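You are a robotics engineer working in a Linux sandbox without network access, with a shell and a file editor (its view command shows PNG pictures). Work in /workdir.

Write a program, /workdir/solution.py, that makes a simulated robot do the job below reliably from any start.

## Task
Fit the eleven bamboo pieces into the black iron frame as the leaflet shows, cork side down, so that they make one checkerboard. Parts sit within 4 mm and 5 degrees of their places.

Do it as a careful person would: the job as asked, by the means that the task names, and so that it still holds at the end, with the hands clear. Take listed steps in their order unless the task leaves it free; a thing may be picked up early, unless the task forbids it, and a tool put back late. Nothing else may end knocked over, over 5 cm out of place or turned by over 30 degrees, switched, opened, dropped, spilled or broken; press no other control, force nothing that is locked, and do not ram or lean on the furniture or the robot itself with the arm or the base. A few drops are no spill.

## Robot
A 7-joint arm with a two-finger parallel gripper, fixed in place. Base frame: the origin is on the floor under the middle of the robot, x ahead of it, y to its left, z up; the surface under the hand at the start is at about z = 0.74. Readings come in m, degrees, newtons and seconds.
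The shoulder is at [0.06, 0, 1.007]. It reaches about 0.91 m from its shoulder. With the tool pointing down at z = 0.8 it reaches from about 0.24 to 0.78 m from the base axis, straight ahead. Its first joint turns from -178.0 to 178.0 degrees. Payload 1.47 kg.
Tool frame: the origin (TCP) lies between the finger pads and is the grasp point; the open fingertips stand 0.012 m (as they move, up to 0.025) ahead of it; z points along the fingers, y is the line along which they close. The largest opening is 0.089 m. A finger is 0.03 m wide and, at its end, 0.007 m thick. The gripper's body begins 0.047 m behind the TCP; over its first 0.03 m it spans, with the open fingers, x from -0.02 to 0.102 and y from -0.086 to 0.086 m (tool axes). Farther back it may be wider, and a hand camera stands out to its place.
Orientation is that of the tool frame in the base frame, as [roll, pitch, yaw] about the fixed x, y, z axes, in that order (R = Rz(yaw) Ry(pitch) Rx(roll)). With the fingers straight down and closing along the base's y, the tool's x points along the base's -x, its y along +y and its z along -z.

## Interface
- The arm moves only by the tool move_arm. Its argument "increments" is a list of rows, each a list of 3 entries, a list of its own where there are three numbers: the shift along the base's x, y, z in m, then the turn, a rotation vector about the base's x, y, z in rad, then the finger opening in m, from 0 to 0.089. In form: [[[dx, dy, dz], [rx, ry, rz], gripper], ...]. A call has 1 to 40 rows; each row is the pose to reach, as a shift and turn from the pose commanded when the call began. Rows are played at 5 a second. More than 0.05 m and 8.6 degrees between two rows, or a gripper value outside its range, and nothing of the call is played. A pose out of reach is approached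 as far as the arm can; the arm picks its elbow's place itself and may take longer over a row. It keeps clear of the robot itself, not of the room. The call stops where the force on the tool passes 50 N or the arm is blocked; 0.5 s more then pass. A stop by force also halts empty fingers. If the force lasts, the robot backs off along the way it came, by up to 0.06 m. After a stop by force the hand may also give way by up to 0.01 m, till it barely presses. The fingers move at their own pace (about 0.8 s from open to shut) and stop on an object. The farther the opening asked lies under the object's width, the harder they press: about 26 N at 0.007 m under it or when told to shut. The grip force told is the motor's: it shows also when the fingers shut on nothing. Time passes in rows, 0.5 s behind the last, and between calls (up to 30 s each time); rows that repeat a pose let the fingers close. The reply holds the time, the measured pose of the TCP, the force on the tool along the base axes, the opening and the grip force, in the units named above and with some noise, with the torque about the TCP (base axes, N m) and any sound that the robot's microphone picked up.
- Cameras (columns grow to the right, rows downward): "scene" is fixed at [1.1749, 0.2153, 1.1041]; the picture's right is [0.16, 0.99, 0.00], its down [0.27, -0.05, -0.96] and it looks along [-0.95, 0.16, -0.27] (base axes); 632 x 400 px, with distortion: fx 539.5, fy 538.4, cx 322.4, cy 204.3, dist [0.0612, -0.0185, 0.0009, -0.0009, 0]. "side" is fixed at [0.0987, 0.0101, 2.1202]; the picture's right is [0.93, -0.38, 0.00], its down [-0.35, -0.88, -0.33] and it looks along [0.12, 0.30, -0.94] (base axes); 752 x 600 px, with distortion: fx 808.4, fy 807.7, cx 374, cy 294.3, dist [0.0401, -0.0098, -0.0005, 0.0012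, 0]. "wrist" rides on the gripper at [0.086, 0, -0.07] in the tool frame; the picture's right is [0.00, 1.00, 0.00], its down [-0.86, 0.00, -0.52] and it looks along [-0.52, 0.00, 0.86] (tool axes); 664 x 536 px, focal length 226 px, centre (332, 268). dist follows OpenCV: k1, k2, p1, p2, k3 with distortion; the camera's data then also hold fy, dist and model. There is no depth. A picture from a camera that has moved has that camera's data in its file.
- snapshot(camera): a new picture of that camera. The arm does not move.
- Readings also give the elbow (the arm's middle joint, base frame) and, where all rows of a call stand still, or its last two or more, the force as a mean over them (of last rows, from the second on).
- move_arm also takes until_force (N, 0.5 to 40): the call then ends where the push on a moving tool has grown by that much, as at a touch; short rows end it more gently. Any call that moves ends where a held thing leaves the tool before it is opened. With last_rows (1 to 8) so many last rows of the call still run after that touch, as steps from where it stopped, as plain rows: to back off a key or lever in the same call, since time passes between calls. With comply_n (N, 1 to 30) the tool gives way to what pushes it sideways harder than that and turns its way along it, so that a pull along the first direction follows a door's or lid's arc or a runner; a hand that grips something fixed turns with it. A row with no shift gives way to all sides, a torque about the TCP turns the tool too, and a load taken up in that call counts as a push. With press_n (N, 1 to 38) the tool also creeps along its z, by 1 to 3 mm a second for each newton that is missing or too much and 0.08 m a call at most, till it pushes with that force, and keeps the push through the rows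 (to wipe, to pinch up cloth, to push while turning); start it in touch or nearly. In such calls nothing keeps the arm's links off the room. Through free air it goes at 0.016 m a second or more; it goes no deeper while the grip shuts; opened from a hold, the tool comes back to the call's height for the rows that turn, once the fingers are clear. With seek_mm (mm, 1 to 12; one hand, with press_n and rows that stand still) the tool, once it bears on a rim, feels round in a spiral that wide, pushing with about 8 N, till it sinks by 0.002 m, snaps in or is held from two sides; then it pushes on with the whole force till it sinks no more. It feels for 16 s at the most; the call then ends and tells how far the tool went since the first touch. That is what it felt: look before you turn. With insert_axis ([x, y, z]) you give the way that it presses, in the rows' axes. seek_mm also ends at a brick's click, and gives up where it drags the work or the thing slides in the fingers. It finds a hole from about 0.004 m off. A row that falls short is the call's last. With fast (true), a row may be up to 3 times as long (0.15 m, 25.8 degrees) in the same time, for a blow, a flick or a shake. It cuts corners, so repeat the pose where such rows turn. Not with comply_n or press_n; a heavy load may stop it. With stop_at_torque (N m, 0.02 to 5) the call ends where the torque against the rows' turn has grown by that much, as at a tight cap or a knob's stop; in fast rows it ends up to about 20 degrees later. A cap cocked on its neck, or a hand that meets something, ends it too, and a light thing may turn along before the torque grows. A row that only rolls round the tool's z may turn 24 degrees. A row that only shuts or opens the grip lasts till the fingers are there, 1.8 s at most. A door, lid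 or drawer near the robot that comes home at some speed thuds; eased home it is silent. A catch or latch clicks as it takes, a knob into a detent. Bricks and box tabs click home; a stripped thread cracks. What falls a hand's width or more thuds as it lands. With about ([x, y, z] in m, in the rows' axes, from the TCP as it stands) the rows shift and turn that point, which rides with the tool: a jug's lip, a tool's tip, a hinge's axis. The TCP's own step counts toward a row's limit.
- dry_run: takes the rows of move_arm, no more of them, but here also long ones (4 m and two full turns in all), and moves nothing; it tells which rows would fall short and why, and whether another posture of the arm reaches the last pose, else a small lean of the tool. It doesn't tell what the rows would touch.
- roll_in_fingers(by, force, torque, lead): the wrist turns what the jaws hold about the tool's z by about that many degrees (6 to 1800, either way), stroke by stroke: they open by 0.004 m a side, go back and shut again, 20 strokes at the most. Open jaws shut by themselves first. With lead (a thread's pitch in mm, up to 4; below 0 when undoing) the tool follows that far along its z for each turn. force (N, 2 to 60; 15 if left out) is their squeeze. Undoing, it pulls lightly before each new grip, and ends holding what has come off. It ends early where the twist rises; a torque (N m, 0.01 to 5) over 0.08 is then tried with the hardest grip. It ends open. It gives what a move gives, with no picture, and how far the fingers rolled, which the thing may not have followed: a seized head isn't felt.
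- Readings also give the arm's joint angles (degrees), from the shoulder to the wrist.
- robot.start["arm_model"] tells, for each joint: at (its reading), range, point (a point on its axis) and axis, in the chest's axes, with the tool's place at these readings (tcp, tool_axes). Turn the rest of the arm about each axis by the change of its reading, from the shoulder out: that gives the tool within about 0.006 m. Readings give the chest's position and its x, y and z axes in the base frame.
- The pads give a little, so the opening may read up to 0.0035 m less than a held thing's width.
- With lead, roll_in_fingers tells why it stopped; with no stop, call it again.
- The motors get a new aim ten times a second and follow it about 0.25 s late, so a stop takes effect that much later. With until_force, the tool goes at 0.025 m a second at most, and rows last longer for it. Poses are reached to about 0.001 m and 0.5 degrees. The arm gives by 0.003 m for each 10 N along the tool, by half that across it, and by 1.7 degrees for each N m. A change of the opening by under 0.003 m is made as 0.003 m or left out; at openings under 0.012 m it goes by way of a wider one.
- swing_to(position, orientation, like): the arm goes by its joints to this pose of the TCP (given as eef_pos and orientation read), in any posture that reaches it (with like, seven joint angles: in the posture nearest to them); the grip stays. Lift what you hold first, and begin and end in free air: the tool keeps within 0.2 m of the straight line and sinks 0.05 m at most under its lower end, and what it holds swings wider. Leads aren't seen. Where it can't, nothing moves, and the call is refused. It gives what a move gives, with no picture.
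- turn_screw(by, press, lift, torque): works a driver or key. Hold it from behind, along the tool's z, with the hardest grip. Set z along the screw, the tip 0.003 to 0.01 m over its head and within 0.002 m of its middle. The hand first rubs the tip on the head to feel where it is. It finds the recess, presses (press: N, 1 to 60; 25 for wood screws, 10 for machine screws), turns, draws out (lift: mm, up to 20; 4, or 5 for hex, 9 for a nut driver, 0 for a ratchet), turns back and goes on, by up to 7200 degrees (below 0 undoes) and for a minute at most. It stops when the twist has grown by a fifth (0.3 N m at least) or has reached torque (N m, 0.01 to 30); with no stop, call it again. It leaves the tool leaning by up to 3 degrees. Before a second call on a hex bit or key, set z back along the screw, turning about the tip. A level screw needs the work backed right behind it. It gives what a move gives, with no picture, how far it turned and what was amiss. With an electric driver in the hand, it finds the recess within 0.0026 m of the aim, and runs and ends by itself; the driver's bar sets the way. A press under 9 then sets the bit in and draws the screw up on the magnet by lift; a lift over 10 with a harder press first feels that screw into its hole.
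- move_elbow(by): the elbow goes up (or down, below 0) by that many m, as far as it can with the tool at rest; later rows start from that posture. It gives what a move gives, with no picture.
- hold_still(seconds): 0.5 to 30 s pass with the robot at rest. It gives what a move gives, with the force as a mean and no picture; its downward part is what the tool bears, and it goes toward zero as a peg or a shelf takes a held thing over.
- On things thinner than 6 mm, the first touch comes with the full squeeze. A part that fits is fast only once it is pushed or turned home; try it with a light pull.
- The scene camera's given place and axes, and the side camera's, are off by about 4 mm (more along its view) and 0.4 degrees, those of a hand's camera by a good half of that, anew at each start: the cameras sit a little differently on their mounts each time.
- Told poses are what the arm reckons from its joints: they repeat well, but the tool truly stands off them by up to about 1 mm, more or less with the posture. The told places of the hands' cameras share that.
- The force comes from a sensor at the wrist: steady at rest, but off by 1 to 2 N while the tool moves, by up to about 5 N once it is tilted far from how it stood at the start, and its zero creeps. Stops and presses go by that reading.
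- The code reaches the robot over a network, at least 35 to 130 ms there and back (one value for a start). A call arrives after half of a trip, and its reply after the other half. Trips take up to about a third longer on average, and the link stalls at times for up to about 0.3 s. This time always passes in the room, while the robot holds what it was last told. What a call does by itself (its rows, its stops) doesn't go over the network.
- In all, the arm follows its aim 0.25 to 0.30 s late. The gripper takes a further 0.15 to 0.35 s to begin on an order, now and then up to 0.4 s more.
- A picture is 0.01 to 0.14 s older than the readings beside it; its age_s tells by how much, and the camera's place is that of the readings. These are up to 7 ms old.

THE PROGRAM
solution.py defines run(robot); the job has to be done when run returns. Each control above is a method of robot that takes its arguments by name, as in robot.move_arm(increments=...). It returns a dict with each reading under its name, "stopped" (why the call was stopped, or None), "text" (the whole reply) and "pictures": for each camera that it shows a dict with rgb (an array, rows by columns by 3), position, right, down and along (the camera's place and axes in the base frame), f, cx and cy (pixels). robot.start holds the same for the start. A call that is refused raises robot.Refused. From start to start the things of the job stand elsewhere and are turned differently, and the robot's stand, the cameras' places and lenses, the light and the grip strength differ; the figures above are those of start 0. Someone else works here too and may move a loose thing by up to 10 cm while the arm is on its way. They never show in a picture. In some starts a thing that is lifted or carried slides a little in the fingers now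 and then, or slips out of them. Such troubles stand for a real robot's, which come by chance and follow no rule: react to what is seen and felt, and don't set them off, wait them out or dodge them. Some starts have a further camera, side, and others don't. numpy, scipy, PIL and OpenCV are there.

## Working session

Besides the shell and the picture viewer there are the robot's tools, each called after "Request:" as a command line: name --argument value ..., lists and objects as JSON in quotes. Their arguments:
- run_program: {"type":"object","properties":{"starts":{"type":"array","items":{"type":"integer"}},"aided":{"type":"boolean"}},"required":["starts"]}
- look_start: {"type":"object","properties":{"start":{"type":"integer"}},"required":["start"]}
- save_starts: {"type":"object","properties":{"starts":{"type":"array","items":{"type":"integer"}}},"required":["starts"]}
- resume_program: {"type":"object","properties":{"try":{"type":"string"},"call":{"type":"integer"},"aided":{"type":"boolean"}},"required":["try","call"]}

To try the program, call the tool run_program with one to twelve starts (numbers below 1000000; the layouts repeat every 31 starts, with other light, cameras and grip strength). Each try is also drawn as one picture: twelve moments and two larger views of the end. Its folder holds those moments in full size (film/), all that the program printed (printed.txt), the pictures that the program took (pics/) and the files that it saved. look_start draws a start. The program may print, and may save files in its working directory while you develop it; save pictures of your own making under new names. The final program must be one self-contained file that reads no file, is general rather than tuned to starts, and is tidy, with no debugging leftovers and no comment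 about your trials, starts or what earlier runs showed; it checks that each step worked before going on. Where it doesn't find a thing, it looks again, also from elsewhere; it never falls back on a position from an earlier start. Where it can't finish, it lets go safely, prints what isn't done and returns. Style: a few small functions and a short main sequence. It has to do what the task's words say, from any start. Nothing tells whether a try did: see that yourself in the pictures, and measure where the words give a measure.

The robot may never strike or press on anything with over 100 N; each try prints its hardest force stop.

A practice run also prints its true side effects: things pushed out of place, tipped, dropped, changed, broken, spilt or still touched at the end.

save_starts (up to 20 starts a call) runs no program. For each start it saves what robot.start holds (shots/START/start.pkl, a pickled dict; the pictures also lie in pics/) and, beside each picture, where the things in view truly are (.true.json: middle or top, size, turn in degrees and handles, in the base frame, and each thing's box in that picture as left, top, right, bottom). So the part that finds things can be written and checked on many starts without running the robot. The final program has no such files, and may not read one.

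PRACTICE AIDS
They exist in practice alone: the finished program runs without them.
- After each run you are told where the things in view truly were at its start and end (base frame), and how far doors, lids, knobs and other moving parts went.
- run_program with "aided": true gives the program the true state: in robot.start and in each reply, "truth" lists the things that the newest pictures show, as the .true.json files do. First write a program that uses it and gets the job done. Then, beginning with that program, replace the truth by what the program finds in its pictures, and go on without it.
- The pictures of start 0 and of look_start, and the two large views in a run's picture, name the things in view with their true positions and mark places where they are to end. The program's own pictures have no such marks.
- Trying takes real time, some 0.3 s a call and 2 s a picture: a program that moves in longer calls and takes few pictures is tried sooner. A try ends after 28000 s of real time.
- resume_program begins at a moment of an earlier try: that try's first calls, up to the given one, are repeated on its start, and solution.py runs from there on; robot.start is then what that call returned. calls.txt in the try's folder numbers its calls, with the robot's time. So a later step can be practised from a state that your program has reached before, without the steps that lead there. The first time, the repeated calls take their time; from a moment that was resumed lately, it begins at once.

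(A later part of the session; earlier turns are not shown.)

```bash
cd /workdir; sed -n 1,420p solution.py
```

```text
"""Fits the eleven bamboo pieces into the iron frame, in the leaflet's order.

The hand's camera surveys the table. Each piece is then measured from close by, taken,
measured again over its slot, lowered by feel and checked. A piece that was moved or has
slipped is found anew, and turned cork side down if it has fallen over. See next_step.

Things are found by matching their shapes to the pictures, and measured by laying their
outlines on the pictures' edges. Poses are 4 x 4 matrices in the base frame, in m and rad.
"""
from collections import namedtuple
from contextlib import suppress
from copy import copy
from dataclasses import dataclass, field
from itertools import product

import cv2
import numpy as np
from numpy.linalg import inv, norm
from scipy import fft
from scipy.spatial.transform import Rotation

MM, DEG, UP = 0.001, np.pi / 180, np.array([0, 0, 1])

# The leaflet's board, with the handle at the top and a dark cell at the top left.
LAYOUT = ("12233444",
          "11223454",
          "61723355",
          "66788A5B",
          "77788ABB",
          "9999AABB")
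TABLE = 0.74
PITCH, HEIGHT, INSET, BEVEL, CORK = 21 * MM, 20 * MM, 0.25 * MM, 1.2 * MM, 2 * MM
FEET, FLOOR, RIM, CORNER = 3.2 * MM, 8 * MM, 15.2 * MM, 6 * MM
POCKET, OUTSIDE = np.array([84.6, 63.6]) * MM, np.array([95.4, 74.4]) * MM
LEAFLET_CELL, LEAFLET_SLOPE, LEAFLET_HALF_WIDTH, LEAFLET_TOP = 33 * MM, 60 * DEG, 0.21, 0.265

SHOULDER = np.array([0.06, 0.0, 1.007])
UPPER_ARM, FOREARM, FOREARM_KINK, WRIST_OFFSET, HAND_LENGTH = 0.2977, 0.3512, 12.75 * DEG, 0.076, 0.247
PAD, WIDEST, REACH, TALLEST = 0.03, 0.089, 0.95, 0.075
FINGER_PROFILE = (0, 8 * MM), (7 * MM, 14 * MM), (20 * MM, 14 * MM)
HOVER, CARRY, ENGAGED, RELEASE = 0.045, 0.042, 0.0135, 0.008
HAND_CORNERS = np.array([(x, side * y, z) for side in (-1, 1) for x, y, z in (
    (0.104, 0.03, -0.045), (0.11, 0.03, -0.1), (0.025, 0.086, -0.045), (-0.025, 0.086, -0.045),
    (-0.04, 0.06, -0.075), (0.05, 0.05, -0.3), (-0.05, 0.05, -0.3))])

# So many steps may pass without one more piece being seated.
PATIENCE = 36

# Tones of blocks; they also number the layers of a picture's evidence.
SEEN, LIGHT, DARK, IRON, WOOD = range(5)

# Shares of a thing's edges that lie where they should.
WRONG, UNSEEN, RIGHT, CERTAIN = 0.45, 0.55, 0.65, 0.85

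# How many pixels from an outline its edges are sought, pass by pass.
WIDE, NARROW = (6, 4, 2, 1.5), (3, 3, 2, 1.5)

# How far (along its own x, y, z, and about them) a measurement may expect a thing to be off.
FIXED = np.full(6, 1e-7)
LYING = np.array([5 * MM, 5 * MM, 1e-7, 1e-7, 1e-7, 4 * DEG])
NEARBY = np.array([5 * MM, 5 * MM, 0.7 * MM, 0.1 * DEG, 0.1 * DEG, 4 * DEG])
SEATED = np.array([0.5 * MM, 0.5 * MM, 1e-7, 1e-7, 1e-7, 0.7 * DEG])
SETTLING = np.array([2 * MM] * 3 + [2 * DEG] * 3)
FREE = np.array([5 * MM] * 3 + [6 * DEG] * 3)
MOUNT = np.array([3 * MM] * 3 + [0.3 * DEG] * 3)


class Setback(Exception):
    """A step did not work out, and has to be begun anew."""


class FellShort(Setback):
    """The arm met nothing, but could not go all the way."""


# ---------------------------------------------------------------- geometry

def rigid(shift=(0, 0, 0), turn=(0, 0, 0)):
    pose = np.eye(4)
    pose[:3, :3], pose[:3, 3] = Rotation.from_rotvec(turn).as_matrix(), shift
    return pose


def apply(pose, points):
    return points @ pose[:3, :3].T + pose[:3, 3]


def raised(pose, by):
    return rigid((0, 0, by)) @ pose


def difference(start, end):
    """Shift and turn, in the base's axes, that lead from one pose to the other."""
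    turn = Rotation.from_matrix(end[:3, :3] @ start[:3, :3].T).as_rotvec()
    return np.r_[end[:3, 3] - start[:3, 3], turn]


def nudged(pose, change):
    moved = rigid(turn=change[3:]) @ pose
    moved[:3, 3] = pose[:3, 3] + change[:3]
    return moved


def heading(pose):
    return np.arctan2(pose[1, 0], pose[0, 0])


def turned(axis, angle):
    return rigid(turn=np.multiply(axis, angle))


def on_table(pose):
    return rigid((*pose[:2, 3], TABLE), (0, 0, heading(pose)))


def close(pose, other, distance, angle):
    change = difference(pose, other)
    return norm(change[:3]) < distance and norm(change[3:]) < angle


def bearing_of(point):
    """The direction in which a point lies from the arm's first axis."""
    return np.arctan2(point[1] - SHOULDER[1], point[0] - SHOULDER[0])


def wrap(angle):
    return (angle + np.pi) % (2 * np.pi) - np.pi


def box(low, high):
    return np.array(list(product(*zip(low, high))))


# The turns that lay a piece on its cork, on each of its sides, and on its top.
UPRIGHT, *FALLEN = (turned(axis, np.pi / 2) for axis in (
    (0, 0, 0), (1, 0, 0), (-1, 0, 0), (0, 1, 0), (0, -1, 0), (2, 0, 0)))


def resting_face(pose):
    return max([UPRIGHT, *FALLEN], key=lambda face: face[2, :3] @ pose[2, :3])


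# ---------------------------------------------------------------- the things

@dataclass(eq=False)
class Thing:
    """Convex blocks to look for, boxes to keep clear of, and a place on a base that may move."""
    name: str
    blocks: list
    boxes: np.ndarray
    underside: list = field(default_factory=list)
    slot: np.ndarray = None
    reversible: bool = False
    base: object = None
    place: np.ndarray = None
    last_seen: np.ndarray = None

    @property
    def pose(self):
        return self.place if self.base is None else self.base.pose @ self.place

    def put(self, pose, base=None):
        self.base, self.place = base, pose if base is None else inv(base.pose) @ pose

    def lose(self):
        self.last_seen, self.base, self.place = self.pose, None, None

    def corners(self, pose):
        return apply(pose, np.vstack([box(*ends) for ends in self.boxes]))

    def visible_blocks(self, pose):
        return self.blocks + (self.underside if pose[2, 2] < 0.6 else [])

    def stood(self, turn, spot, level=TABLE):
        """The pose in which the thing, turned so, stands on a spot."""
        corners = self.corners(turn)
        return rigid((*spot - corners[:, :2].mean(0), level - corners[:, 2].min())) @ turn

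    def flattened(self, pose):
        """The pose nearest to this one in which the thing lies flat on the table."""
        face = resting_face(pose)
        return self.stood(turned(UP, heading(pose @ inv(face))) @ face, self.corners(pose)[:, :2].mean(0))

    def distance(self, points):
        """How far each of the points is outside the thing."""
        local = apply(inv(self.pose), points)[..., None, :]
        return np.maximum(self.boxes[:, 0] - local, local - self.boxes[:, 1]).max(-1).min(-1)


def make_piece(mark):
    cells = [(x, -y) for y, row in enumerate(LAYOUT) for x, cell in enumerate(row) if cell == mark]
    middle = (np.min(cells, 0) + np.max(cells, 0)) / 2
    blocks, corks, boxes = [], [], []
    for x, y in cells:
        bare = np.array([[(x + side, y) not in cells, (x, y + side) not in cells] for side in (-1, 1)])
        inward = bare * [[1], [-1]]
        sides = ((x, y) - middle + [[-0.5], [0.5]]) * PITCH + inward * INSET
        top = box(*np.c_[sides + inward * BEVEL, (0, HEIGHT)])[1::2]
        blocks.append((np.vstack([box(*np.c_[sides, (CORK, HEIGHT - BEVEL)]), top]), LIGHT if (x + y) % 2 else DARK))
        corks.append((box(*np.c_[sides, (0, CORK)]), DARK))
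        boxes.append(np.c_[sides, (0, HEIGHT)])
    slot = rigid((*(middle - (3.5, -2.5)) * PITCH, FLOOR))
    reversible = sum(2 * middle) % 2 == 0 and all(tuple(2 * middle - cell) in cells for cell in cells)
    return Thing(f"piece {int(mark, 16)}", blocks, np.array(boxes), corks, slot, reversible)


def make_frame():
    arc = np.array([(quarter * 90 + step * 30) * DEG for quarter in range(4) for step in range(4)])
    centres = np.repeat([[1, 1], [-1, 1], [-1, -1], [1, -1]], 4, axis=0) * (OUTSIDE - CORNER)
    ring = centres + CORNER * np.c_[np.cos(arc), np.sin(arc)]
    slab = np.array([(x, y, z) for x, y in ring for z in (FEET, RIM)])
    bends = [box((x - 4, y - 4, 8), (x + 4, y + 4, 16)) * MM
             for x, y in ((-27, 76), (-22, 103), (-13, 110), (13, 110), (22, 103), (27, 76))]
    handle = [np.vstack(ends) for ends in zip(bends, bends[1:])]
    (x, y), (u, v) = OUTSIDE, POCKET
    boxes = [[(-x, -y, 0), (x, y, FLOOR)], [(-0.032, y, 0), (0.032, 0.116, RIM + 2 * MM)],
             [(-x, -y, 0), (-u, y, RIM)], [(u, -y, 0), (x, y, RIM)],
             [(-x, -y, 0), (x, -v, RIM)], [(-x, v, 0), (x, y, RIM)]]
    return Thing("frame", [(corners, IRON) for corners in [slab] + handle], np.array(boxes))


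def leaflet_distance(leaflet, points, half_width=LEAFLET_HALF_WIDTH):
    """How far the points are from the leaflet, whose pose is that of the middle of its foot."""
    if leaflet is None:
        return np.ones(len(points))
    x, y, z = apply(inv(leaflet), points).T
    front = z * np.cos(LEAFLET_SLOPE) - y * np.sin(LEAFLET_SLOPE)
    return np.max([front, abs(x) - half_width, z - LEAFLET_TOP], axis=0)


def fingertip(opening):
    """How far the fingertips stand ahead of the TCP."""
    return np.interp(opening, (0, 0.02, 0.041, 0.062, 0.089), (0.0243, 0.0251, 0.0239, 0.0206, 0.012))


def finger_blocks(opening):
    tip, half = fingertip(opening), opening / 2
    pad = box((-0.016, half - MM, tip - 0.03), (0.016, half + 0.009, tip + MM))
    knuckle = box((-0.018, half - MM, tip - 0.06), (0.018, half + 0.019, tip - 0.033))
    root = box((-0.02, 0.7 * half + 0.005, -0.06), (0.016, 0.4 * half + 0.052, -0.045))
    return [np.vstack(ends) * (1, side, 1) for ends in ((pad, knuckle), (knuckle, root)) for side in (-1, 1)]


# ---------------------------------------------------------------- pictures

def fill(image, points, value):
    cv2.fillConvexPoly(image, cv2.convexHull(np.round(points * 16).astype(np.int32)), value, shift=4)


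def peek(image, points):
    columns, rows = np.round(points).astype(int).T
    return image[rows.clip(0, image.shape[0] - 1), columns.clip(0, image.shape[1] - 1)]


def evidence(rgb, seen):
    """Per pixel, from 0 to 1: seen, light cell, dark cell, iron or a cell on it, any cell."""
    level = np.log(cv2.GaussianBlur(rgb, (0, 0), 0.8) + 3)
    pixels = level[seen][::7]
    whiteness = pixels.min(1)
    level -= np.median(pixels[whiteness >= np.percentile(whiteness, 80)], axis=0)
    warm, red = level[..., 0] - level[..., 2], level[..., 0] - level[..., 1]
    wood = np.clip(0.5 + (red + 0.04 * warm - 0.11) / 0.06, 0, 1)
    light = np.clip(0.5 + (0.2 * warm - red + 0.092) / 0.05, 0, 1)
    black = np.clip((-level.min(2) - 0.6) / 0.5, 0, 1) * np.clip((warm + 0.55) / 0.2, 0, 1)
    return [np.float32(layer * seen) for layer in (1, wood * light, wood * (1 - light), np.maximum(black, wood), wood)]


class View:
    """A picture with its camera's pose; the hand's own camera has the hand blanked out."""

    def __init__(self, picture, arm=None):
        self.rgb = np.float32(picture["rgb"])
        self.focal, self.centre = picture["f"], np.array([picture["cx"], picture["cy"]]) - 0.5
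        self.told = self.pose = np.eye(4)
        self.told[:3] = np.column_stack([picture[key] for key in ("right", "down", "along", "position")])
        seen = np.ones(self.rgb.shape[:2], np.uint8)
        if arm:
            self.pose = self.told @ arm.mount_error
            for block in finger_blocks(arm.state["grip_width"]):
                fill(seen, self.project(apply(arm.pose, block)), 0)
            seen[int(self.project(apply(arm.pose, np.array([0.021, 0, -0.045])))[1]):] = 0
        self.layers = evidence(self.rgb, seen > 0)

    def project(self, points):
        local = (points - self.pose[:3, 3]) @ self.pose[:3, :3]
        pixels = self.centre + self.focal * local[..., :2] / np.maximum(local[..., 2:], 1e-4)
        return pixels.clip(-9999, 9999)

    def without(self, things):
        """A copy of the view in which the cells that the things account for are faded out."""
        tones = np.zeros(self.rgb.shape[:2], np.uint8)
        for _, corners, tone in stack(self, things):
            fill(tones, self.project(corners), tone)
        known = sum(cv2.dilate(np.float32(tones == tone), None) * self.layers[tone] for tone in (LIGHT, DARK))
        bare = copy(self)
        bare.layers = [layer * (1 - 0.88 * known) for layer in self.layers]
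        return bare

    def shows(self, point):
        return self.from_above(point, 3, 0.01)[SEEN].mean()

    def from_above(self, middle, half, grain):
        """The layers of evidence, laid on a level grid round a point."""
        ticks = np.arange(-half, half + 1) * grain
        points = np.dstack(np.meshgrid(ticks, ticks, [0])) + middle
        pixels = np.float32(self.project(points))
        return [cv2.remap(layer, pixels, None, cv2.INTER_LINEAR) for layer in self.layers]


def overlap(layer, masks):
    """The layer's sum under each mask, for every shift that keeps the mask inside it."""
    size, shifts = (fft.next_fast_len(len(layer)),) * 2, len(layer) - masks.shape[1] + 1
    spectrum = fft.rfft2(layer, size) * fft.rfft2(np.float32(masks), size).conj()
    return fft.irfft2(spectrum, size)[:, :shifts, :shifts]


def stamps(thing, poses, eye, middle, grain, border):
    """For each pose, the thing's tones as they look from the eye, cast on the level of middle."""
    shapes, shades = zip(*thing.visible_blocks(poses[0]))
    blocks = [np.array([apply(pose, corners) for pose in poses]) for corners in shapes]
    cast = [(eye - middle + (block - eye) * (middle[2] - eye[2]) / (block[..., 2:] - eye[2]))[..., :2] / grain
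            for block in blocks]
    cast = [points - 0.35 * np.sign(points - points.mean(1, keepdims=True)) for points in cast]
    half = int(min(max(abs(points).max() for points in cast), 0.25 / grain)) + border + 1
    tones = np.zeros((len(poses), 2 * half + 1, 2 * half + 1), np.uint8)
    far_to_near = np.argsort([-norm(block.mean(1) - eye, axis=1) for block in blocks], axis=0).T
    for n, order in enumerate(far_to_near):
        for k in order:
            fill(tones[n], cast[k][n] + half, shades[k])
    return tones


def match(views, thing, poses, span, grain):
    """The best of the poses, shifted by up to span, and how well it explains the pictures (0 to 1)."""
    middle = poses[0][:3, 3] + (0, 0, 0.012)
    margin, border = int(span / grain), round(0.008 / grain)
    own_tones, any_tone, weight = ((LIGHT, DARK), WOOD, 1) if thing.underside else ((IRON,), IRON, 3)
    hits = np.zeros((len(poses), 2 * margin + 1, 2 * margin + 1), np.float32)
    area = hits + (PITCH / grain) ** 2 / 2
    for view in views:
        tones = stamps(thing, poses, view.pose[:3, 3], middle, grain, border)
        layers = view.from_above(middle, tones.shape[1] // 2 + margin, grain)
        around = np.array([cv2.dilate(stamp, None, iterations=border) > 0 for stamp in tones]) & (tones == 0)
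        hits += sum(overlap(layers[tone], tones == tone) for tone in own_tones)
        area += overlap(layers[SEEN], tones > 0) + weight * overlap(layers[any_tone], around)
    share = hits / area
    n, row, column = np.unravel_index(share.argmax(), share.shape)
    return rigid(((column - margin) * grain, (row - margin) * grain, 0)) @ poses[n], share.max()


def spun(pose, by=np.pi, step=7.5 * DEG):
    """The pose turned about the vertical in steps, up to an angle either way."""
    return [nudged(pose, (0, 0, 0, 0, 0, angle)) for angle in np.arange(-by, by + 1e-6, step)]


def stack(view, things):
    """The things' blocks before the camera, in the order in which they cover one another."""
    ranked, to_camera = [], inv(view.pose)
    for n, thing in enumerate(things):
        pose, storey = thing.pose, -1
        blocks = [(apply(pose, corners), tone) for corners, tone in thing.visible_blocks(pose)]
        distances = [norm(corners.mean(0) - view.pose[:3, 3]) for corners, _ in blocks]
        for k in np.argsort(distances)[::-1]:
            corners, tone = blocks[k]
            storey = max(storey, round((corners[:, 2].mean() - TABLE) / HEIGHT - 0.7))
            if apply(to_camera, corners)[:, 2].min() > 0.01:
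                ranked.append(((tone != IRON, storey, -distances[k]), (n, corners, tone)))
    return [block for _, block in sorted(ranked, key=lambda entry: entry[0])]


def outline(view, things):
    """Points on the visible edges between tones, with their outward normals, things and tones."""
    blocks = stack(view, things)
    ranks = np.zeros(view.rgb.shape[:2], np.uint8)
    rows = [np.zeros((0, 8))]
    for rank, (owner, corners, tone) in enumerate(blocks, 1):
        pixels = view.project(corners)
        fill(ranks, pixels, rank)
        hull = cv2.convexHull(np.float32(pixels), returnPoints=False)[:, 0]
        for a, b in zip(hull, np.roll(hull, -1)):
            length = norm(pixels[b] - pixels[a])
            if length > 9 and (tone != IRON or len(corners) > 16):
                shares = np.linspace(3 / length, 1 - 3 / length, min(int(length / 5), 60) + 2)[1:-1, None]
                normal = (pixels[b] - pixels[a])[::-1] * (1, -1) / length
                points = corners[a] + shares * (corners[b] - corners[a])
                rows.append(np.c_[points, np.tile((*normal, rank, owner, tone), (len(points), 1))])
    rows = np.vstack(rows)
    points, normals, (rank, owner, tone) = rows[:, :3], rows[:, 3:5], rows[:, 5:].astype(int).T
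    ranks[view.layers[SEEN] == 0] = ranks[:3] = ranks[:, :3] = ranks[:, -3:] = 255
    inside, outside, beyond = (peek(ranks, view.project(points) + step * normals) for step in (-2.5, 2, 4))
    owners, tones = np.array([(-1, 0)] + [block[::2] for block in blocks] + [(-1, 0)] * 255).T
    low = points[:, 2] - np.array([thing.corners(thing.pose)[:, 2].min() for thing in things])[owner] < 8 * MM
    keep = (inside == rank) & (outside < rank) & (outside == beyond) & (tones[outside] != tone)
    keep &= ~low | (tone == IRON)
    inner, seam = owners[outside] == owner, np.isin(tones[outside], (LIGHT, DARK))
    trust = np.select([inner, low | seam, tone == IRON], [1.5, 0.08, 1], 0.4)
    chequered = inner & np.array([thing.pose[2, 2] > 0.6 for thing in things])[owner]
    return [values[keep] for values in (points, normals, owner, tone, chequered, trust)]


def edge_offsets(view, pixels, normals, reach):
    """How far along each normal the nearest clear step in colour lies, and how clear it is."""
    across = np.arange(-reach - 2.5, reach + 2.6, 0.5)
    lines = pixels[:, None] + across[:, None] * normals[:, None]
    along = (normals[:, ::-1] * (1, -1))[:, None]
    colour = np.mean([cv2.remap(view.rgb, np.float32(lines + step * along), None, cv2.INTER_LINEAR)
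                      for step in range(-2, 3)], axis=0)

    def slope(values):
        return values[:, 4:] - values[:, :-4] + 2 * (values[:, 3:-1] - values[:, 1:-3])
    steep = norm(slope(colour ** 2.1), axis=2)
    before, here, after = steep[:, :-2], steep[:, 1:-1], steep[:, 2:]
    contrast = norm(slope(colour) / (colour[:, 2:-2] + 10), axis=2)[:, 1:-1]
    merit = contrast * (here >= before) * (here > after) / (1 + (across[3:-3] / reach) ** 2)
    offsets = across[3:-3] + 0.25 * (before - after) / np.minimum(before - 2 * here + after, -1e-6)
    best = np.arange(len(pixels)), merit.argmax(1)
    return np.where(merit[best] > 0, offsets[best], reach), np.minimum(merit[best], 1)


def edge_equations(view, things, reach):
```

Request:
run_program --starts '[1023,1024,1025,1026,1027,1028,1029,1030,1031,1032,1033,1034]' --aided false

```text
start 1023: the program ran to its end; ended at 403 s after 232 calls; force stops 0; side effects: none; picture: runs/036_start1023/film.png
truly, at the start (base frame, m): iron frame middle [0.294, 0.52, 0.749], turned -1.0 degrees; long bamboo piece middle [0.137, 0.344, 0.75], turned -122.0 degrees; square bamboo piece middle [0.214, 0.284, 0.75], turned 126.0 degrees; corner bamboo piece middle [0.346, 0.301, 0.75], turned -33.0 degrees; hooked bamboo piece middle [0.481, 0.332, 0.75], turned -168.0 degrees; stepped bamboo piece middle [0.455, 0.547, 0.75], turned 9.0 degrees; tee bamboo piece middle [0.139, 0.512, 0.75], turned -83.0 degrees; notched bamboo piece middle [0.535, 0.466, 0.75], turned 12.0 degrees; thick bamboo piece middle [0.135, 0.591, 0.75], turned 173.0 degrees; zigzag bamboo piece middle [0.006, 0.577, 0.75], turned -66.0 degrees; angle bamboo piece middle [0.584, 0.377, 0.75], turned -162.0 degrees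; crooked bamboo piece middle [0.047, 0.376, 0.75], turned 73.0 degrees; leaflet middle [0.31, 0.737, 0.873], turned 0.0 degrees
truly, at the end (base frame, m): iron frame middle [0.294, 0.52, 0.749], turned -1.0 degrees; long bamboo piece middle [0.251, 0.446, 0.758], turned 0.0 degrees; square bamboo piece middle [0.293, 0.477, 0.758], turned 180.0 degrees; corner bamboo piece middle [0.23, 0.498, 0.758], turned 0.0 degrees; hooked bamboo piece middle [0.314, 0.466, 0.758], turned 0.0 degrees; stepped bamboo piece middle [0.231, 0.53, 0.758], turned 0.0 degrees; tee bamboo piece middle [0.356, 0.508, 0.758], turned -1.0 degrees; notched bamboo piece middle [0.346, 0.54, 0.758], turned 0.0 degrees; thick bamboo piece middle [0.356, 0.466, 0.758], turned -1.0 degrees; zigzag bamboo piece middle [0.263, 0.53, 0.758], turned 0.0 degrees; angle bamboo piece middle [0.241, 0.488, 0.758], turned -1.0 degrees; crooked bamboo piece middle [0.304, 0.529, 0.758], turned 179.0 degrees; leaflet middle [0.31, 0.737, 0.873], turned 0.0 degrees; corn holder middle [-0.066, 0.47, 0.749], turned 160.0 degrees; corn holder middle [-0.107, 0.566, 0.749], turned -165.0 degrees; half corn cob middle [-0.11, 0.328, 0.762], turned -10.0 degrees
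All eleven pieces sit in the frame.

start 1024: the program ran to its end; ended at 388 s after 238 calls; force stops 0; side effects: none; picture: runs/036_start1024/film.png
truly, at the start (base frame, m): iron frame middle [0.562, -0.005, 0.749], turned -94.0 degrees; long bamboo piece middle [0.362, -0.038, 0.75], turned -101.0 degrees; square bamboo piece middle [0.37, -0.217, 0.75], turned -164.0 degrees; corner bamboo piece middle [0.638, -0.235, 0.75], turned 153.0 degrees; hooked bamboo piece middle [0.434, 0.144, 0.75], turned -97.0 degrees; stepped bamboo piece middle [0.342, 0.059, 0.75], turned -171.0 degrees; tee bamboo piece middle [0.41, 0.289, 0.75], turned -37.0 degrees; notched bamboo piece middle [0.593, -0.153, 0.75], turned 18.0 degrees; thick bamboo piece middle [0.54, 0.159, 0.75], turned 89.0 degrees; zigzag bamboo piece middle [0.648, 0.264, 0.75], turned -170.0 degrees; angle bamboo piece middle [0.459, -0.176, 0.75], turned -112.0 degrees; crooked bamboo piece middle [0.532, 0.268, 0.75], turned -28.0 degrees; leaflet middle [0.787, -0.01, 0.873], turned -90.0 degrees
truly, at the end (base frame, m): iron frame middle [0.562, -0.005, 0.749], turned -94.0 degrees; long bamboo piece middle [0.491, 0.042, 0.758], turned -94.0 degrees; square bamboo piece middle [0.52, -0.002, 0.758], turned -94.0 degrees; corner bamboo piece middle [0.545, 0.059, 0.758], turned -95.0 degrees; hooked bamboo piece middle [0.508, -0.022, 0.758], turned -95.0 degrees; stepped bamboo piece middle [0.577, 0.056, 0.758], turned -94.0 degrees; tee bamboo piece middle [0.547, -0.068, 0.758], turned -95.0 degrees; notched bamboo piece middle [0.578, -0.059, 0.758], turned -95.0 degrees; thick bamboo piece middle [0.504, -0.064, 0.758], turned -96.0 degrees; zigzag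 bamboo piece middle [0.574, 0.025, 0.758], turned -94.0 degrees; angle bamboo piece middle [0.534, 0.049, 0.758], turned -95.0 degrees; crooked bamboo piece middle [0.571, -0.017, 0.758], turned -94.0 degrees; leaflet middle [0.787, -0.01, 0.873], turned -90.0 degrees; corn holder middle [0.521, 0.366, 0.749], turned 70.0 degrees; half corn cob middle [0.378, 0.41, 0.762], turned -100.0 degrees; corn holder middle [0.616, 0.407, 0.749], turned 105.0 degrees
truly, parts that move: light switch rocker turns from -7 (shut) to 7 (open) degrees: 7 at the start, 7 to 7 on the way, 7 at the end
All eleven pieces sit in the frame.

start 1025: the program ran to its end; ended at 651 s after 359 calls; force stops 0; side effects: none; picture: runs/036_start1025/film.png
truly, at the start (base frame, m): iron frame middle [0.364, 0.518, 0.749], turned -1.0 degrees; long bamboo piece middle [0.447, 0.282, 0.75], turned 170.0 degrees; square bamboo piece middle [0.582, 0.438, 0.75], turned -167.0 degrees; corner bamboo piece middle [0.535, 0.307, 0.75], turned 95.0 degrees; hooked bamboo piece middle [0.453, 0.373, 0.75], turned -102.0 degrees; stepped bamboo piece middle [0.595, 0.543, 0.75], turned 159.0 degrees; tee bamboo piece middle [0.303, 0.325, 0.75], turned -157.0 degrees; notched bamboo piece middle [0.522, 0.564, 0.75], turned 76.0 degrees; thick bamboo piece middle [0.205, 0.502, 0.75], turned -162.0 degrees; zigzag bamboo piece middle [0.048, 0.543, 0.75], turned -86.0 degrees; angle bamboo piece middle [0.613, 0.311, 0.75], turned 169.0 degrees; crooked bamboo piece middle [0.134, 0.363, 0.75], turned 99.0 degrees; corn holder middle [-0.017, 0.47, 0.749], turned 160.0 degrees; corn holder middle [-0.057, 0.566, 0.749], turned -165.0 degrees; corn holder middle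 [-0.103, 0.454, 0.749], turned 120.0 degrees; half corn cob middle [-0.06, 0.328, 0.762], turned -10.0 degrees
truly, at the end (base frame, m): iron frame middle [0.364, 0.518, 0.749], turned -1.0 degrees; long bamboo piece middle [0.321, 0.444, 0.758], turned -2.0 degrees; square bamboo piece middle [0.363, 0.475, 0.758], turned 0.0 degrees; corner bamboo piece middle [0.301, 0.497, 0.758], turned -1.0 degrees; hooked bamboo piece middle [0.384, 0.465, 0.758], turned 0.0 degrees; stepped bamboo piece middle [0.302, 0.529, 0.758], turned -1.0 degrees; tee bamboo piece middle [0.427, 0.506, 0.758], turned -2.0 degrees; notched bamboo piece middle [0.417, 0.537, 0.758], turned -1.0 degrees; thick bamboo piece middle [0.426, 0.463, 0.758], turned -1.0 degrees; zigzag bamboo piece middle [0.333, 0.528, 0.758], turned -1.0 degrees; angle bamboo piece middle [0.311, 0.486, 0.758], turned -1.0 degrees; crooked bamboo piece middle [0.375, 0.527, 0.758], turned 180.0 degrees; leaflet middle [0.36, 0.737, 0.873], turned 0.0 degrees; corn holder middle [-0.02, 0.462, 0.749], turned 126.0 degrees; corn holder middle [-0.057, 0.566, 0.749], turned -165.0 degrees; half corn cob middle [-0.06, 0.328, 0.762], turned -10.0 degrees
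All eleven pieces sit in the frame.

start 1026: the program ran to its end; ended at 410 s after 241 calls; force stops 0; side effects: none; picture: runs/036_start1026/film.png
truly, at the start (base frame, m): iron frame middle [0.369, 0.57, 0.749], turned -3.0 degrees; long bamboo piece middle [0.403, 0.319, 0.75], turned 167.0 degrees; square bamboo piece middle [0.603, 0.603, 0.75], turned 4.0 degrees; corner bamboo piece middle [0.625, 0.395, 0.75], turned -42.0 degrees; hooked bamboo piece middle [0.241, 0.396, 0.75], turned -40.0 degrees; stepped bamboo piece middle [0.541, 0.399, 0.75], turned 45.0 degrees; tee bamboo piece middle [0.094, 0.337, 0.75], turned -19.0 degrees; notched bamboo piece middle [0.512, 0.572, 0.75], turned 78.0 degrees; thick bamboo piece middle [0.175, 0.611, 0.75], turned 41.0 degrees; zigzag bamboo piece middle [0.346, 0.401, 0.75], turned -162.0 degrees; angle bamboo piece middle [0.593, 0.509, 0.75], turned -10.0 degrees; crooked bamboo piece middle [0.114, 0.503, 0.75], turned 19.0 degrees
truly, at the end (base frame, m): iron frame middle [0.369, 0.57, 0.749], turned -3.0 degrees; long bamboo piece middle [0.323, 0.497, 0.758], turned -3.0 degrees; square bamboo piece middle [0.366, 0.527, 0.758], turned 176.0 degrees; corner bamboo piece middle [0.304, 0.551, 0.758], turned -4.0 degrees; hooked bamboo piece middle [0.386, 0.515, 0.758], turned -3.0 degrees; stepped bamboo piece middle [0.307, 0.583, 0.758], turned -3.0 degrees; tee bamboo piece middle [0.431, 0.554, 0.758], turned -3.0 degrees; notched bamboo piece middle [0.422, 0.586, 0.758], turned -4.0 degrees; thick bamboo piece middle [0.428, 0.512, 0.758], turned -4.0 degrees; zigzag bamboo piece middle [0.338, 0.581, 0.758], turned -3.0 degrees; angle bamboo piece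 middle [0.314, 0.54, 0.758], turned -3.0 degrees; crooked bamboo piece middle [0.38, 0.579, 0.758], turned 177.0 degrees; leaflet middle [0.36, 0.787, 0.873], turned 0.0 degrees; corn holder middle [-0.016, 0.52, 0.749], turned 160.0 degrees; corn holder middle [-0.057, 0.616, 0.749], turned -165.0 degrees; half corn cob middle [-0.06, 0.378, 0.762], turned -10.0 degrees
All eleven pieces sit in the frame.

start 1027: the program ran to its end; ended at 390 s after 223 calls; force stops 0; side effects: none; picture: runs/036_start1027/film.png
truly, at the start (base frame, m): iron frame middle [0.36, 0.565, 0.749], turned 0.0 degrees; long bamboo piece middle [0.178, 0.47, 0.75], turned -83.0 degrees; square bamboo piece middle [0.397, 0.423, 0.75], turned 53.0 degrees; corner bamboo piece middle [0.617, 0.35, 0.75], turned 171.0 degrees; hooked bamboo piece middle [0.318, 0.398, 0.75], turned -21.0 degrees; stepped bamboo piece middle [0.539, 0.475, 0.75], turned -33.0 degrees; tee bamboo piece middle [0.226, 0.363, 0.75], turned -41.0 degrees; notched bamboo piece middle [0.607, 0.562, 0.75], turned -11.0 degrees; thick bamboo piece middle [0.182, 0.608, 0.75], turned -40.0 degrees; zigzag bamboo piece middle [0.07, 0.716, 0.75], turned -136.0 degrees; angle bamboo piece middle [0.448, 0.334, 0.75], turned 146.0 degrees; crooked bamboo piece middle [0.108, 0.392, 0.75], turned -13.0 degrees; corn holder middle [-0.103, 0.504, 0.749], turned 120.0 degrees; corn holder middle [-0.016, 0.52, 0.749], turned 160.0 degrees; corn holder middle [-0.057, 0.616, 0.749], turned -165.0 degrees; half corn cob middle [-0.06, 0.378, 0.762], turned -10.0 degrees
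truly, at the end (base frame, m): iron frame middle [0.36, 0.565, 0.749], turned 0.0 degrees; long bamboo piece middle [0.319, 0.49, 0.758], turned 0.0 degrees; square bamboo piece middle [0.36, 0.522, 0.758], turned -179.0 degrees; corner bamboo piece middle [0.297, 0.543, 0.758], turned -1.0 degrees; hooked bamboo piece middle [0.381, 0.512, 0.758], turned 0.0 degrees; stepped bamboo piece middle [0.297, 0.574, 0.758], turned -1.0 degrees; tee bamboo piece middle [0.423, 0.554, 0.758], turned 0.0 degrees; notched bamboo piece middle [0.412, 0.585, 0.758], turned 0.0 degrees; thick bamboo piece middle [0.424, 0.512, 0.758], turned 0.0 degrees; zigzag bamboo piece middle [0.329, 0.574, 0.758], turned 0.0 degrees; angle bamboo piece middle [0.307, 0.532, 0.758], turned 0.0 degrees; crooked bamboo piece middle [0.371, 0.574, 0.758], turned 0.0 degrees; leaflet middle [0.36, 0.787, 0.873], turned 0.0 degrees; corn holder middle [-0.016, 0.52, 0.749], turned 160.0 degrees; corn holder middle [-0.057, 0.616, 0.749], turned -165.0 degrees; half corn cob middle [-0.06, 0.378, 0.762], turned -10.0 degrees
All eleven pieces sit in the frame.

start 1028: the program ran to its end; ended at 435 s after 254 calls; force stops 0; side effects: none; picture: runs/036_start1028/film.png
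truly, at the start (base frame, m): iron frame middle [0.305, 0.517, 0.749], turned 86.0 degrees; long bamboo piece middle [0.055, 0.366, 0.75], turned -51.0 degrees; square bamboo piece middle [0.398, 0.335, 0.75], turned -30.0 degrees; corner bamboo piece middle [0.282, 0.346, 0.75], turned -61.0 degrees; hooked bamboo piece middle [0.2, 0.319, 0.75], turned 178.0 degrees; stepped bamboo piece middle [0.46, 0.494, 0.75], turned 66.0 degrees; tee bamboo piece middle [0.042, 0.558, 0.75], turned -175.0 degrees; notched bamboo piece middle [0.468, 0.578, 0.75], turned -155.0 degrees; thick bamboo piece middle [0.142, 0.547, 0.75], turned 112.0 degrees; zigzag bamboo piece middle [0.02, 0.464, 0.75], turned 109.0 degrees; angle bamboo piece middle [0.517, 0.395, 0.75], turned 90.0 degrees; crooked bamboo piece middle [0.15, 0.408, 0.75], turned 169.0 degrees; corn holder middle [-0.066, 0.47, 0.749], turned 160.0 degrees; half corn cob middle [-0.11, 0.328, 0.762], turned -10.0 degrees; corn holder middle [-0.153, 0.454, 0.749], turned 120.0 degrees; corn holder middle [-0.107, 0.566, 0.749], turned -165.0 degrees
truly, at the end (base frame, m): iron frame middle [0.305, 0.517, 0.749], turned 86.0 degrees; long bamboo piece middle [0.376, 0.47, 0.758], turned 85.0 degrees; square bamboo piece middle [0.347, 0.514, 0.758], turned 86.0 degrees; corner bamboo piece middle [0.322, 0.453, 0.758], turned 86.0 degrees; hooked bamboo piece middle [0.359, 0.533, 0.758], turned 86.0 degrees; stepped bamboo piece middle [0.291, 0.455, 0.758], turned 85.0 degrees; tee bamboo piece middle [0.321, 0.579, 0.758], turned 85.0 degrees; notched bamboo piece middle [0.288, 0.571, 0.758], turned 87.0 degrees; thick bamboo piece middle [0.362, 0.575, 0.758], turned 86.0 degrees; zigzag bamboo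 piece middle [0.293, 0.486, 0.758], turned 86.0 degrees; angle bamboo piece middle [0.333, 0.462, 0.758], turned 86.0 degrees; crooked bamboo piece middle [0.296, 0.528, 0.758], turned -94.0 degrees; leaflet middle [0.31, 0.737, 0.873], turned 0.0 degrees; corn holder middle [-0.066, 0.47, 0.749], turned 160.0 degrees; corn holder middle [-0.107, 0.566, 0.749], turned -165.0 degrees; half corn cob middle [-0.11, 0.328, 0.762], turned -10.0 degrees
All eleven pieces sit in the frame.

start 1029: the program ran to its end; ended at 410 s after 244 calls; force stops 0; side effects: none; picture: runs/036_start1029/film.png
truly, at the start (base frame, m): iron frame middle [0.41, 0.565, 0.749], turned 0.0 degrees; long bamboo piece middle [0.131, 0.549, 0.75], turned -62.0 degrees; square bamboo piece middle [0.539, 0.418, 0.75], turned 133.0 degrees; corner bamboo piece middle [0.557, 0.334, 0.75], turned -90.0 degrees; hooked bamboo piece middle [0.271, 0.373, 0.75], turned -165.0 degrees; stepped bamboo piece middle [0.564, 0.499, 0.75], turned 112.0 degrees; tee bamboo piece middle [0.119, 0.69, 0.75], turned 109.0 degrees; notched bamboo piece middle [0.376, 0.396, 0.75], turned -165.0 degrees; thick bamboo piece middle [0.23, 0.458, 0.75], turned 115.0 degrees; zigzag bamboo piece middle [0.241, 0.596, 0.75], turned -84.0 degrees; angle bamboo piece middle [0.67, 0.377, 0.75], turned -99.0 degrees; crooked bamboo piece middle [0.157, 0.361, 0.75], turned 165.0 degrees; corn holder middle [0.034, 0.52, 0.749], turned 160.0 degrees; half corn cob middle [-0.01, 0.378, 0.762], turned -10.0 degrees
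truly, at the end (base frame, m): iron frame middle [0.41, 0.565, 0.749], turned 0.0 degrees; long bamboo piece middle [0.368, 0.49, 0.758], turned 0.0 degrees; square bamboo piece middle [0.41, 0.522, 0.758], turned 180.0 degrees; corner bamboo piece middle [0.346, 0.543, 0.758], turned 0.0 degrees; hooked bamboo piece middle [0.43, 0.512, 0.758], turned 0.0 degrees; stepped bamboo piece middle [0.347, 0.574, 0.758], turned -1.0 degrees; tee bamboo piece middle [0.472, 0.554, 0.758], turned 0.0 degrees; notched bamboo piece middle [0.462, 0.585, 0.758], turned 0.0 degrees; thick bamboo piece middle [0.472, 0.512, 0.758], turned 0.0 degrees; zigzag bamboo piece middle [0.379, 0.574, 0.758], turned 0.0 degrees; angle bamboo piece middle [0.357, 0.532, 0.758], turned 0.0 degrees; crooked bamboo piece middle [0.42, 0.574, 0.758], turned 180.0 degrees; leaflet middle [0.421, 0.778, 0.873], turned 0.0 degrees; corn holder middle [0.034, 0.52, 0.749], turned 160.0 degrees; corn holder middle [-0.007, 0.616, 0.749], turned -165.0 degrees; half corn cob middle [-0.01, 0.378, 0.762], turned -10.0 degrees
All eleven pieces sit in the frame.

start 1030: the program ran to its end; ended at 483 s after 278 calls; force stops 0; side effects: none; picture: runs/036_start1030/film.png
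truly, at the start (base frame, m): iron frame middle [0.462, 0.526, 0.749], turned -1.0 degrees; long bamboo piece middle [0.452, 0.33, 0.75], turned -112.0 degrees; square bamboo piece middle [0.359, 0.362, 0.75], turned -123.0 degrees; corner bamboo piece middle [0.541, 0.309, 0.75], turned -157.0 degrees; hooked bamboo piece middle [0.259, 0.353, 0.75], turned -13.0 degrees; stepped bamboo piece middle [0.648, 0.436, 0.75], turned 5.0 degrees; tee bamboo piece middle [0.191, 0.278, 0.75], turned 88.0 degrees; notched bamboo piece middle [0.629, 0.521, 0.75], turned -172.0 degrees; thick bamboo piece middle [0.301, 0.485, 0.75], turned -146.0 degrees; zigzag bamboo piece middle [0.192, 0.567, 0.75], turned -2.0 degrees; angle bamboo piece middle [0.674, 0.348, 0.75], turned 76.0 degrees; crooked bamboo piece middle [0.166, 0.379, 0.75], turned -113.0 degrees; half corn cob middle [0.04, 0.328, 0.762], turned -10.0 degrees; corn holder middle [0.084, 0.47, 0.749], turned 160.0 degrees; corn holder middle [-0.003, 0.454, 0.749], turned 120.0 degrees; corn holder middle [0.043, 0.566, 0.749], turned -165.0 degrees
truly, at the end (base frame, m): iron frame middle [0.462, 0.526, 0.749], turned -1.0 degrees; long bamboo piece middle [0.419, 0.453, 0.758], turned -2.0 degrees; square bamboo piece middle [0.461, 0.483, 0.758], turned -1.0 degrees; corner bamboo piece middle [0.398, 0.505, 0.758], turned -1.0 degrees; hooked bamboo piece middle [0.482, 0.472, 0.758], turned -2.0 degrees; stepped bamboo piece middle [0.399, 0.537, 0.758], turned -2.0 degrees; tee bamboo piece middle [0.526, 0.514, 0.758], turned -2.0 degrees; notched bamboo piece middle [0.516, 0.545, 0.758], turned -1.0 degrees; thick bamboo piece middle [0.524, 0.47, 0.758], turned -2.0 degrees; zigzag bamboo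 piece middle [0.432, 0.536, 0.758], turned -1.0 degrees; angle bamboo piece middle [0.409, 0.495, 0.758], turned -2.0 degrees; crooked bamboo piece middle [0.474, 0.536, 0.758], turned -1.0 degrees; leaflet middle [0.46, 0.737, 0.873], turned 0.0 degrees; corn holder middle [0.084, 0.47, 0.749], turned 160.0 degrees; corn holder middle [0.043, 0.566, 0.749], turned -165.0 degrees; half corn cob middle [0.04, 0.328, 0.762], turned -10.0 degrees
All eleven pieces sit in the frame.

start 1031: the program ran to its end; ended at 425 s after 240 calls; force stops 0; side effects: none; picture: runs/036_start1031/film.png
truly, at the start (base frame, m): iron frame middle [0.41, 0.515, 0.749], turned 0.0 degrees; long bamboo piece middle [0.49, 0.311, 0.75], turned -118.0 degrees; square bamboo piece middle [0.356, 0.344, 0.75], turned -81.0 degrees; corner bamboo piece middle [0.636, 0.298, 0.75], turned -6.0 degrees; hooked bamboo piece middle [0.203, 0.293, 0.75], turned 175.0 degrees; stepped bamboo piece middle [0.661, 0.492, 0.75], turned -42.0 degrees; tee bamboo piece middle [0.267, 0.448, 0.75], turned 88.0 degrees; notched bamboo piece middle [0.567, 0.514, 0.75], turned 57.0 degrees; thick bamboo piece middle [0.262, 0.54, 0.75], turned -173.0 degrees; zigzag bamboo piece middle [0.171, 0.529, 0.75], turned 134.0 degrees; angle bamboo piece middle [0.639, 0.383, 0.75], turned 167.0 degrees; crooked bamboo piece middle [0.163, 0.418, 0.75], turned -123.0 degrees; half corn cob middle [-0.01, 0.328, 0.762], turned -10.0 degrees; corn holder middle [0.034, 0.47, 0.749], turned 160.0 degrees
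truly, at the end (base frame, m): iron frame middle [0.41, 0.515, 0.749], turned 0.0 degrees; long bamboo piece middle [0.369, 0.441, 0.758], turned 0.0 degrees; square bamboo piece middle [0.41, 0.473, 0.758], turned 0.0 degrees; corner bamboo piece middle [0.347, 0.493, 0.758], turned 0.0 degrees; hooked bamboo piece middle [0.431, 0.462, 0.758], turned 0.0 degrees; stepped bamboo piece middle [0.347, 0.524, 0.758], turned 0.0 degrees; tee bamboo piece middle [0.473, 0.503, 0.758], turned -1.0 degrees; notched bamboo piece middle [0.463, 0.535, 0.758], turned 0.0 degrees; thick bamboo piece middle [0.473, 0.461, 0.758], turned 0.0 degrees; zigzag bamboo piece middle [0.379, 0.525, 0.758], turned 0.0 degrees; angle bamboo piece middle [0.358, 0.483, 0.758], turned 0.0 degrees; crooked bamboo piece middle [0.42, 0.525, 0.758], turned 0.0 degrees; leaflet middle [0.433, 0.727, 0.873], turned 1.0 degrees; corn holder middle [0.034, 0.47, 0.749], turned 160.0 degrees; corn holder middle [-0.007, 0.566, 0.749], turned -165.0 degrees; half corn cob middle [-0.01, 0.328, 0.762], turned -10.0 degrees
All eleven pieces sit in the frame.

start 1032: the program ran to its end; ended at 441 s after 253 calls; force stops 0; side effects: none; picture: runs/036_start1032/film.png
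truly, at the start (base frame, m): iron frame middle [0.461, 0.573, 0.749], turned 2.0 degrees; long bamboo piece middle [0.292, 0.369, 0.75], turned -85.0 degrees; square bamboo piece middle [0.513, 0.346, 0.75], turned -46.0 degrees; corner bamboo piece middle [0.586, 0.402, 0.75], turned 56.0 degrees; hooked bamboo piece middle [0.188, 0.518, 0.75], turned -87.0 degrees; stepped bamboo piece middle [0.658, 0.602, 0.75], turned -86.0 degrees; tee bamboo piece middle [0.294, 0.515, 0.75], turned 70.0 degrees; notched bamboo piece middle [0.654, 0.528, 0.75], turned 9.0 degrees; thick bamboo piece middle [0.431, 0.385, 0.75], turned -57.0 degrees; zigzag bamboo piece middle [0.264, 0.626, 0.75], turned -5.0 degrees; angle bamboo piece middle [0.678, 0.399, 0.75], turned 82.0 degrees; crooked bamboo piece middle [0.19, 0.368, 0.75], turned -58.0 degrees; half corn cob middle [0.04, 0.378, 0.762], turned -10.0 degrees; corn holder middle [0.084, 0.52, 0.749], turned 160.0 degrees; corn holder middle [-0.003, 0.504, 0.749], turned 120.0 degrees; half corn cob middle [-0.14, 0.378, 0.762], turned -4.0 degrees
truly, at the end (base frame, m): iron frame middle [0.461, 0.573, 0.749], turned 2.0 degrees; long bamboo piece middle [0.422, 0.497, 0.758], turned 3.0 degrees; square bamboo piece middle [0.462, 0.531, 0.758], turned 3.0 degrees; corner bamboo piece middle [0.399, 0.55, 0.758], turned 2.0 degrees; hooked bamboo piece middle [0.483, 0.521, 0.758], turned 2.0 degrees; stepped bamboo piece middle [0.398, 0.581, 0.758], turned 2.0 degrees; tee bamboo piece middle [0.524, 0.565, 0.758], turned 1.0 degrees; notched bamboo piece middle [0.512, 0.596, 0.758], turned 3.0 degrees; thick bamboo piece middle [0.526, 0.523, 0.758], turned 1.0 degrees; zigzag bamboo piece middle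 [0.429, 0.582, 0.758], turned 2.0 degrees; angle bamboo piece middle [0.41, 0.538, 0.758], turned 3.0 degrees; crooked bamboo piece middle [0.471, 0.584, 0.758], turned 2.0 degrees; leaflet middle [0.46, 0.787, 0.873], turned 0.0 degrees; corn holder middle [0.084, 0.52, 0.749], turned 160.0 degrees; half corn cob middle [0.04, 0.378, 0.762], turned -10.0 degrees; corn holder middle [0.043, 0.616, 0.749], turned -165.0 degrees
All eleven pieces sit in the frame.

start 1033: the program ran to its end; ended at 497 s after 273 calls; force stops 0; side effects: none; picture: runs/036_start1033/film.png
truly, at the start (base frame, m): iron frame middle [0.239, 0.487, 0.749], turned 3.0 degrees; long bamboo piece middle [0.118, 0.325, 0.75], turned -1.0 degrees; square bamboo piece middle [0.409, 0.408, 0.75], turned -70.0 degrees; corner bamboo piece middle [0.409, 0.505, 0.75], turned 176.0 degrees; hooked bamboo piece middle [0.302, 0.318, 0.75], turned 7.0 degrees; stepped bamboo piece middle [0.397, 0.58, 0.75], turned 170.0 degrees; tee bamboo piece middle [0.22, 0.331, 0.75], turned -153.0 degrees; notched bamboo piece middle [0.499, 0.522, 0.75], turned -17.0 degrees; thick bamboo piece middle [0.083, 0.59, 0.75], turned -62.0 degrees; zigzag bamboo piece middle [-0.021, 0.647, 0.75], turned 17.0 degrees; angle bamboo piece middle [0.513, 0.421, 0.75], turned -139.0 degrees; crooked bamboo piece middle [0.054, 0.391, 0.75], turned 13.0 degrees; corn holder middle [-0.116, 0.47, 0.749], turned 160.0 degrees; half corn cob middle [-0.16, 0.328, 0.762], turned -10.0 degrees; corn holder middle [-0.203, 0.454, 0.749], turned 120.0 degrees; corn holder middle [-0.157, 0.566, 0.749], turned -165.0 degrees
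truly, at the end (base frame, m): iron frame middle [0.239, 0.487, 0.749], turned 3.0 degrees; long bamboo piece middle [0.202, 0.41, 0.758], turned 4.0 degrees; square bamboo piece middle [0.242, 0.444, 0.758], turned 4.0 degrees; corner bamboo piece middle [0.177, 0.462, 0.758], turned 4.0 degrees; hooked bamboo piece middle [0.263, 0.436, 0.758], turned 3.0 degrees; stepped bamboo piece middle [0.175, 0.494, 0.758], turned 4.0 degrees; tee bamboo piece middle [0.302, 0.481, 0.758], turned 3.0 degrees; notched bamboo piece middle [0.29, 0.511, 0.758], turned 3.0 degrees; thick bamboo piece middle [0.304, 0.439, 0.758], turned 4.0 degrees; zigzag bamboo piece middle [0.207, 0.495, 0.758], turned 4.0 degrees; angle bamboo piece middle [0.189, 0.452, 0.758], turned 3.0 degrees; crooked bamboo piece middle [0.249, 0.498, 0.758], turned -177.0 degrees; leaflet middle [0.26, 0.737, 0.873], turned 0.0 degrees; corn holder middle [-0.116, 0.47, 0.749], turned 160.0 degrees; half corn cob middle [-0.16, 0.328, 0.762], turned -10.0 degrees; corn holder middle [-0.157, 0.566, 0.749], turned -165.0 degrees
All eleven pieces sit in the frame.

start 1034: the program ran to its end; ended at 377 s after 226 calls; force stops 0; side effects: none; picture: runs/036_start1034/film.png
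truly, at the start (base frame, m): iron frame middle [0.411, 0.518, 0.749], turned 0.0 degrees; long bamboo piece middle [0.332, 0.379, 0.75], turned 8.0 degrees; square bamboo piece middle [0.444, 0.374, 0.75], turned -8.0 degrees; corner bamboo piece middle [0.575, 0.414, 0.75], turned 50.0 degrees; hooked bamboo piece middle [0.103, 0.304, 0.75], turned -9.0 degrees; stepped bamboo piece middle [0.394, 0.291, 0.75], turned 49.0 degrees; tee bamboo piece middle [0.218, 0.322, 0.75], turned 132.0 degrees; notched bamboo piece middle [0.524, 0.328, 0.75], turned -84.0 degrees; thick bamboo piece middle [0.254, 0.484, 0.75], turned 76.0 degrees; zigzag bamboo piece middle [0.243, 0.572, 0.75], turned 105.0 degrees; angle bamboo piece middle [0.616, 0.537, 0.75], turned -70.0 degrees; crooked bamboo piece middle [0.14, 0.523, 0.75], turned 116.0 degrees; half corn cob middle [-0.01, 0.328, 0.762], turned -10.0 degrees; corn holder middle [0.034, 0.47, 0.749], turned 160.0 degrees; corn holder middle [-0.053, 0.454, 0.749], turned 120.0 degrees; corn holder middle [-0.007, 0.566, 0.749], turned -165.0 degrees
truly, at the end (base frame, m): iron frame middle [0.411, 0.518, 0.749], turned 0.0 degrees; long bamboo piece middle [0.369, 0.442, 0.758], turned 1.0 degrees; square bamboo piece middle [0.41, 0.474, 0.758], turned 1.0 degrees; corner bamboo piece middle [0.347, 0.495, 0.758], turned 1.0 degrees; hooked bamboo piece middle [0.432, 0.465, 0.758], turned 0.0 degrees; stepped bamboo piece middle [0.347, 0.526, 0.758], turned 0.0 degrees; tee bamboo piece middle [0.473, 0.506, 0.758], turned 0.0 degrees; notched bamboo piece middle [0.463, 0.538, 0.758], turned 1.0 degrees; thick bamboo piece middle [0.473, 0.465, 0.758], turned 0.0 degrees; zigzag bamboo piece middle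 [0.379, 0.526, 0.758], turned 1.0 degrees; angle bamboo piece middle [0.358, 0.484, 0.758], turned 1.0 degrees; crooked bamboo piece middle [0.421, 0.527, 0.758], turned -179.0 degrees; leaflet middle [0.414, 0.73, 0.873], turned -1.0 degrees; corn holder middle [0.034, 0.47, 0.749], turned 160.0 degrees; corn holder middle [-0.007, 0.566, 0.749], turned -165.0 degrees; half corn cob middle [-0.01, 0.328, 0.762], turned -10.0 degrees
All eleven pieces sit in the frame.
```

```bash
cd /workdir; ls runs/036_start1025 runs/036_start1025/film; ls runs/036_start1025/pics | wc -l; cat runs/036_start1025/printed.txt | tail; head -30 runs/036_start1025/calls.txt | cut -c1-250; cat dev/sh.py
```

```text
runs/036_start1025:
calls.txt
film
film.png
pics
printed.txt
solution.py

runs/036_start1025/film:
00_0s.png
01_30s.png
02_59s.png
03_89s.png
04_113s.png
05_146s.png
06_209s.png
07_261s.png
08_327s.png
09_410s.png
10_542s.png
11_651s.png
146
All eleven pieces sit in the frame.
1 1.4 s move_arm
2 2.4 s move_elbow
3 4.9 s swing_to
4 7.4 s move_arm
5 7.5 s snapshot
6 10.2 s move_arm
7 10.3 s snapshot
8 14.0 s move_arm
9 14.1 s snapshot
10 19.0 s move_arm
11 19.1 s snapshot
12 22.7 s move_arm
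13 22.8 s snapshot
14 30.4 s move_arm
15 30.5 s snapshot
16 31.8 s move_arm
17 34.4 s move_arm
18 36.2 s move_arm
19 37.6 s move_arm
20 42.6 s move_arm
21 43.4 s move_arm
22 43.5 s snapshot
23 45.1 s move_arm
24 46.4 s move_arm
25 47.6 s move_arm
26 48.8 s move_arm
27 50.0 s move_arm
28 52.8 s move_arm
29 54.1 s move_arm
30 56.5 s move_arm
"""sh.py RUN calls... : pictures with model outlines"""
from off import *
run=sys.argv[1]; looks=pickle.load(open(f'/workdir/runs/{run}/looks.pkl','rb')); ims=[]
for call in map(int,sys.argv[2:]):
    call=max(k for k in looks if k<=call); w,v=load(run,call)
    im=draw(v,w.things(),2)[:860,140:1190]; im=cv2.resize(im,None,fx=.55,fy=.55,interpolation=cv2.INTER_AREA)
    cv2.putText(im,str(call),(5,20),0,.7,(255,255,0),2); ims.append(im)
sheet(ims,2)
```

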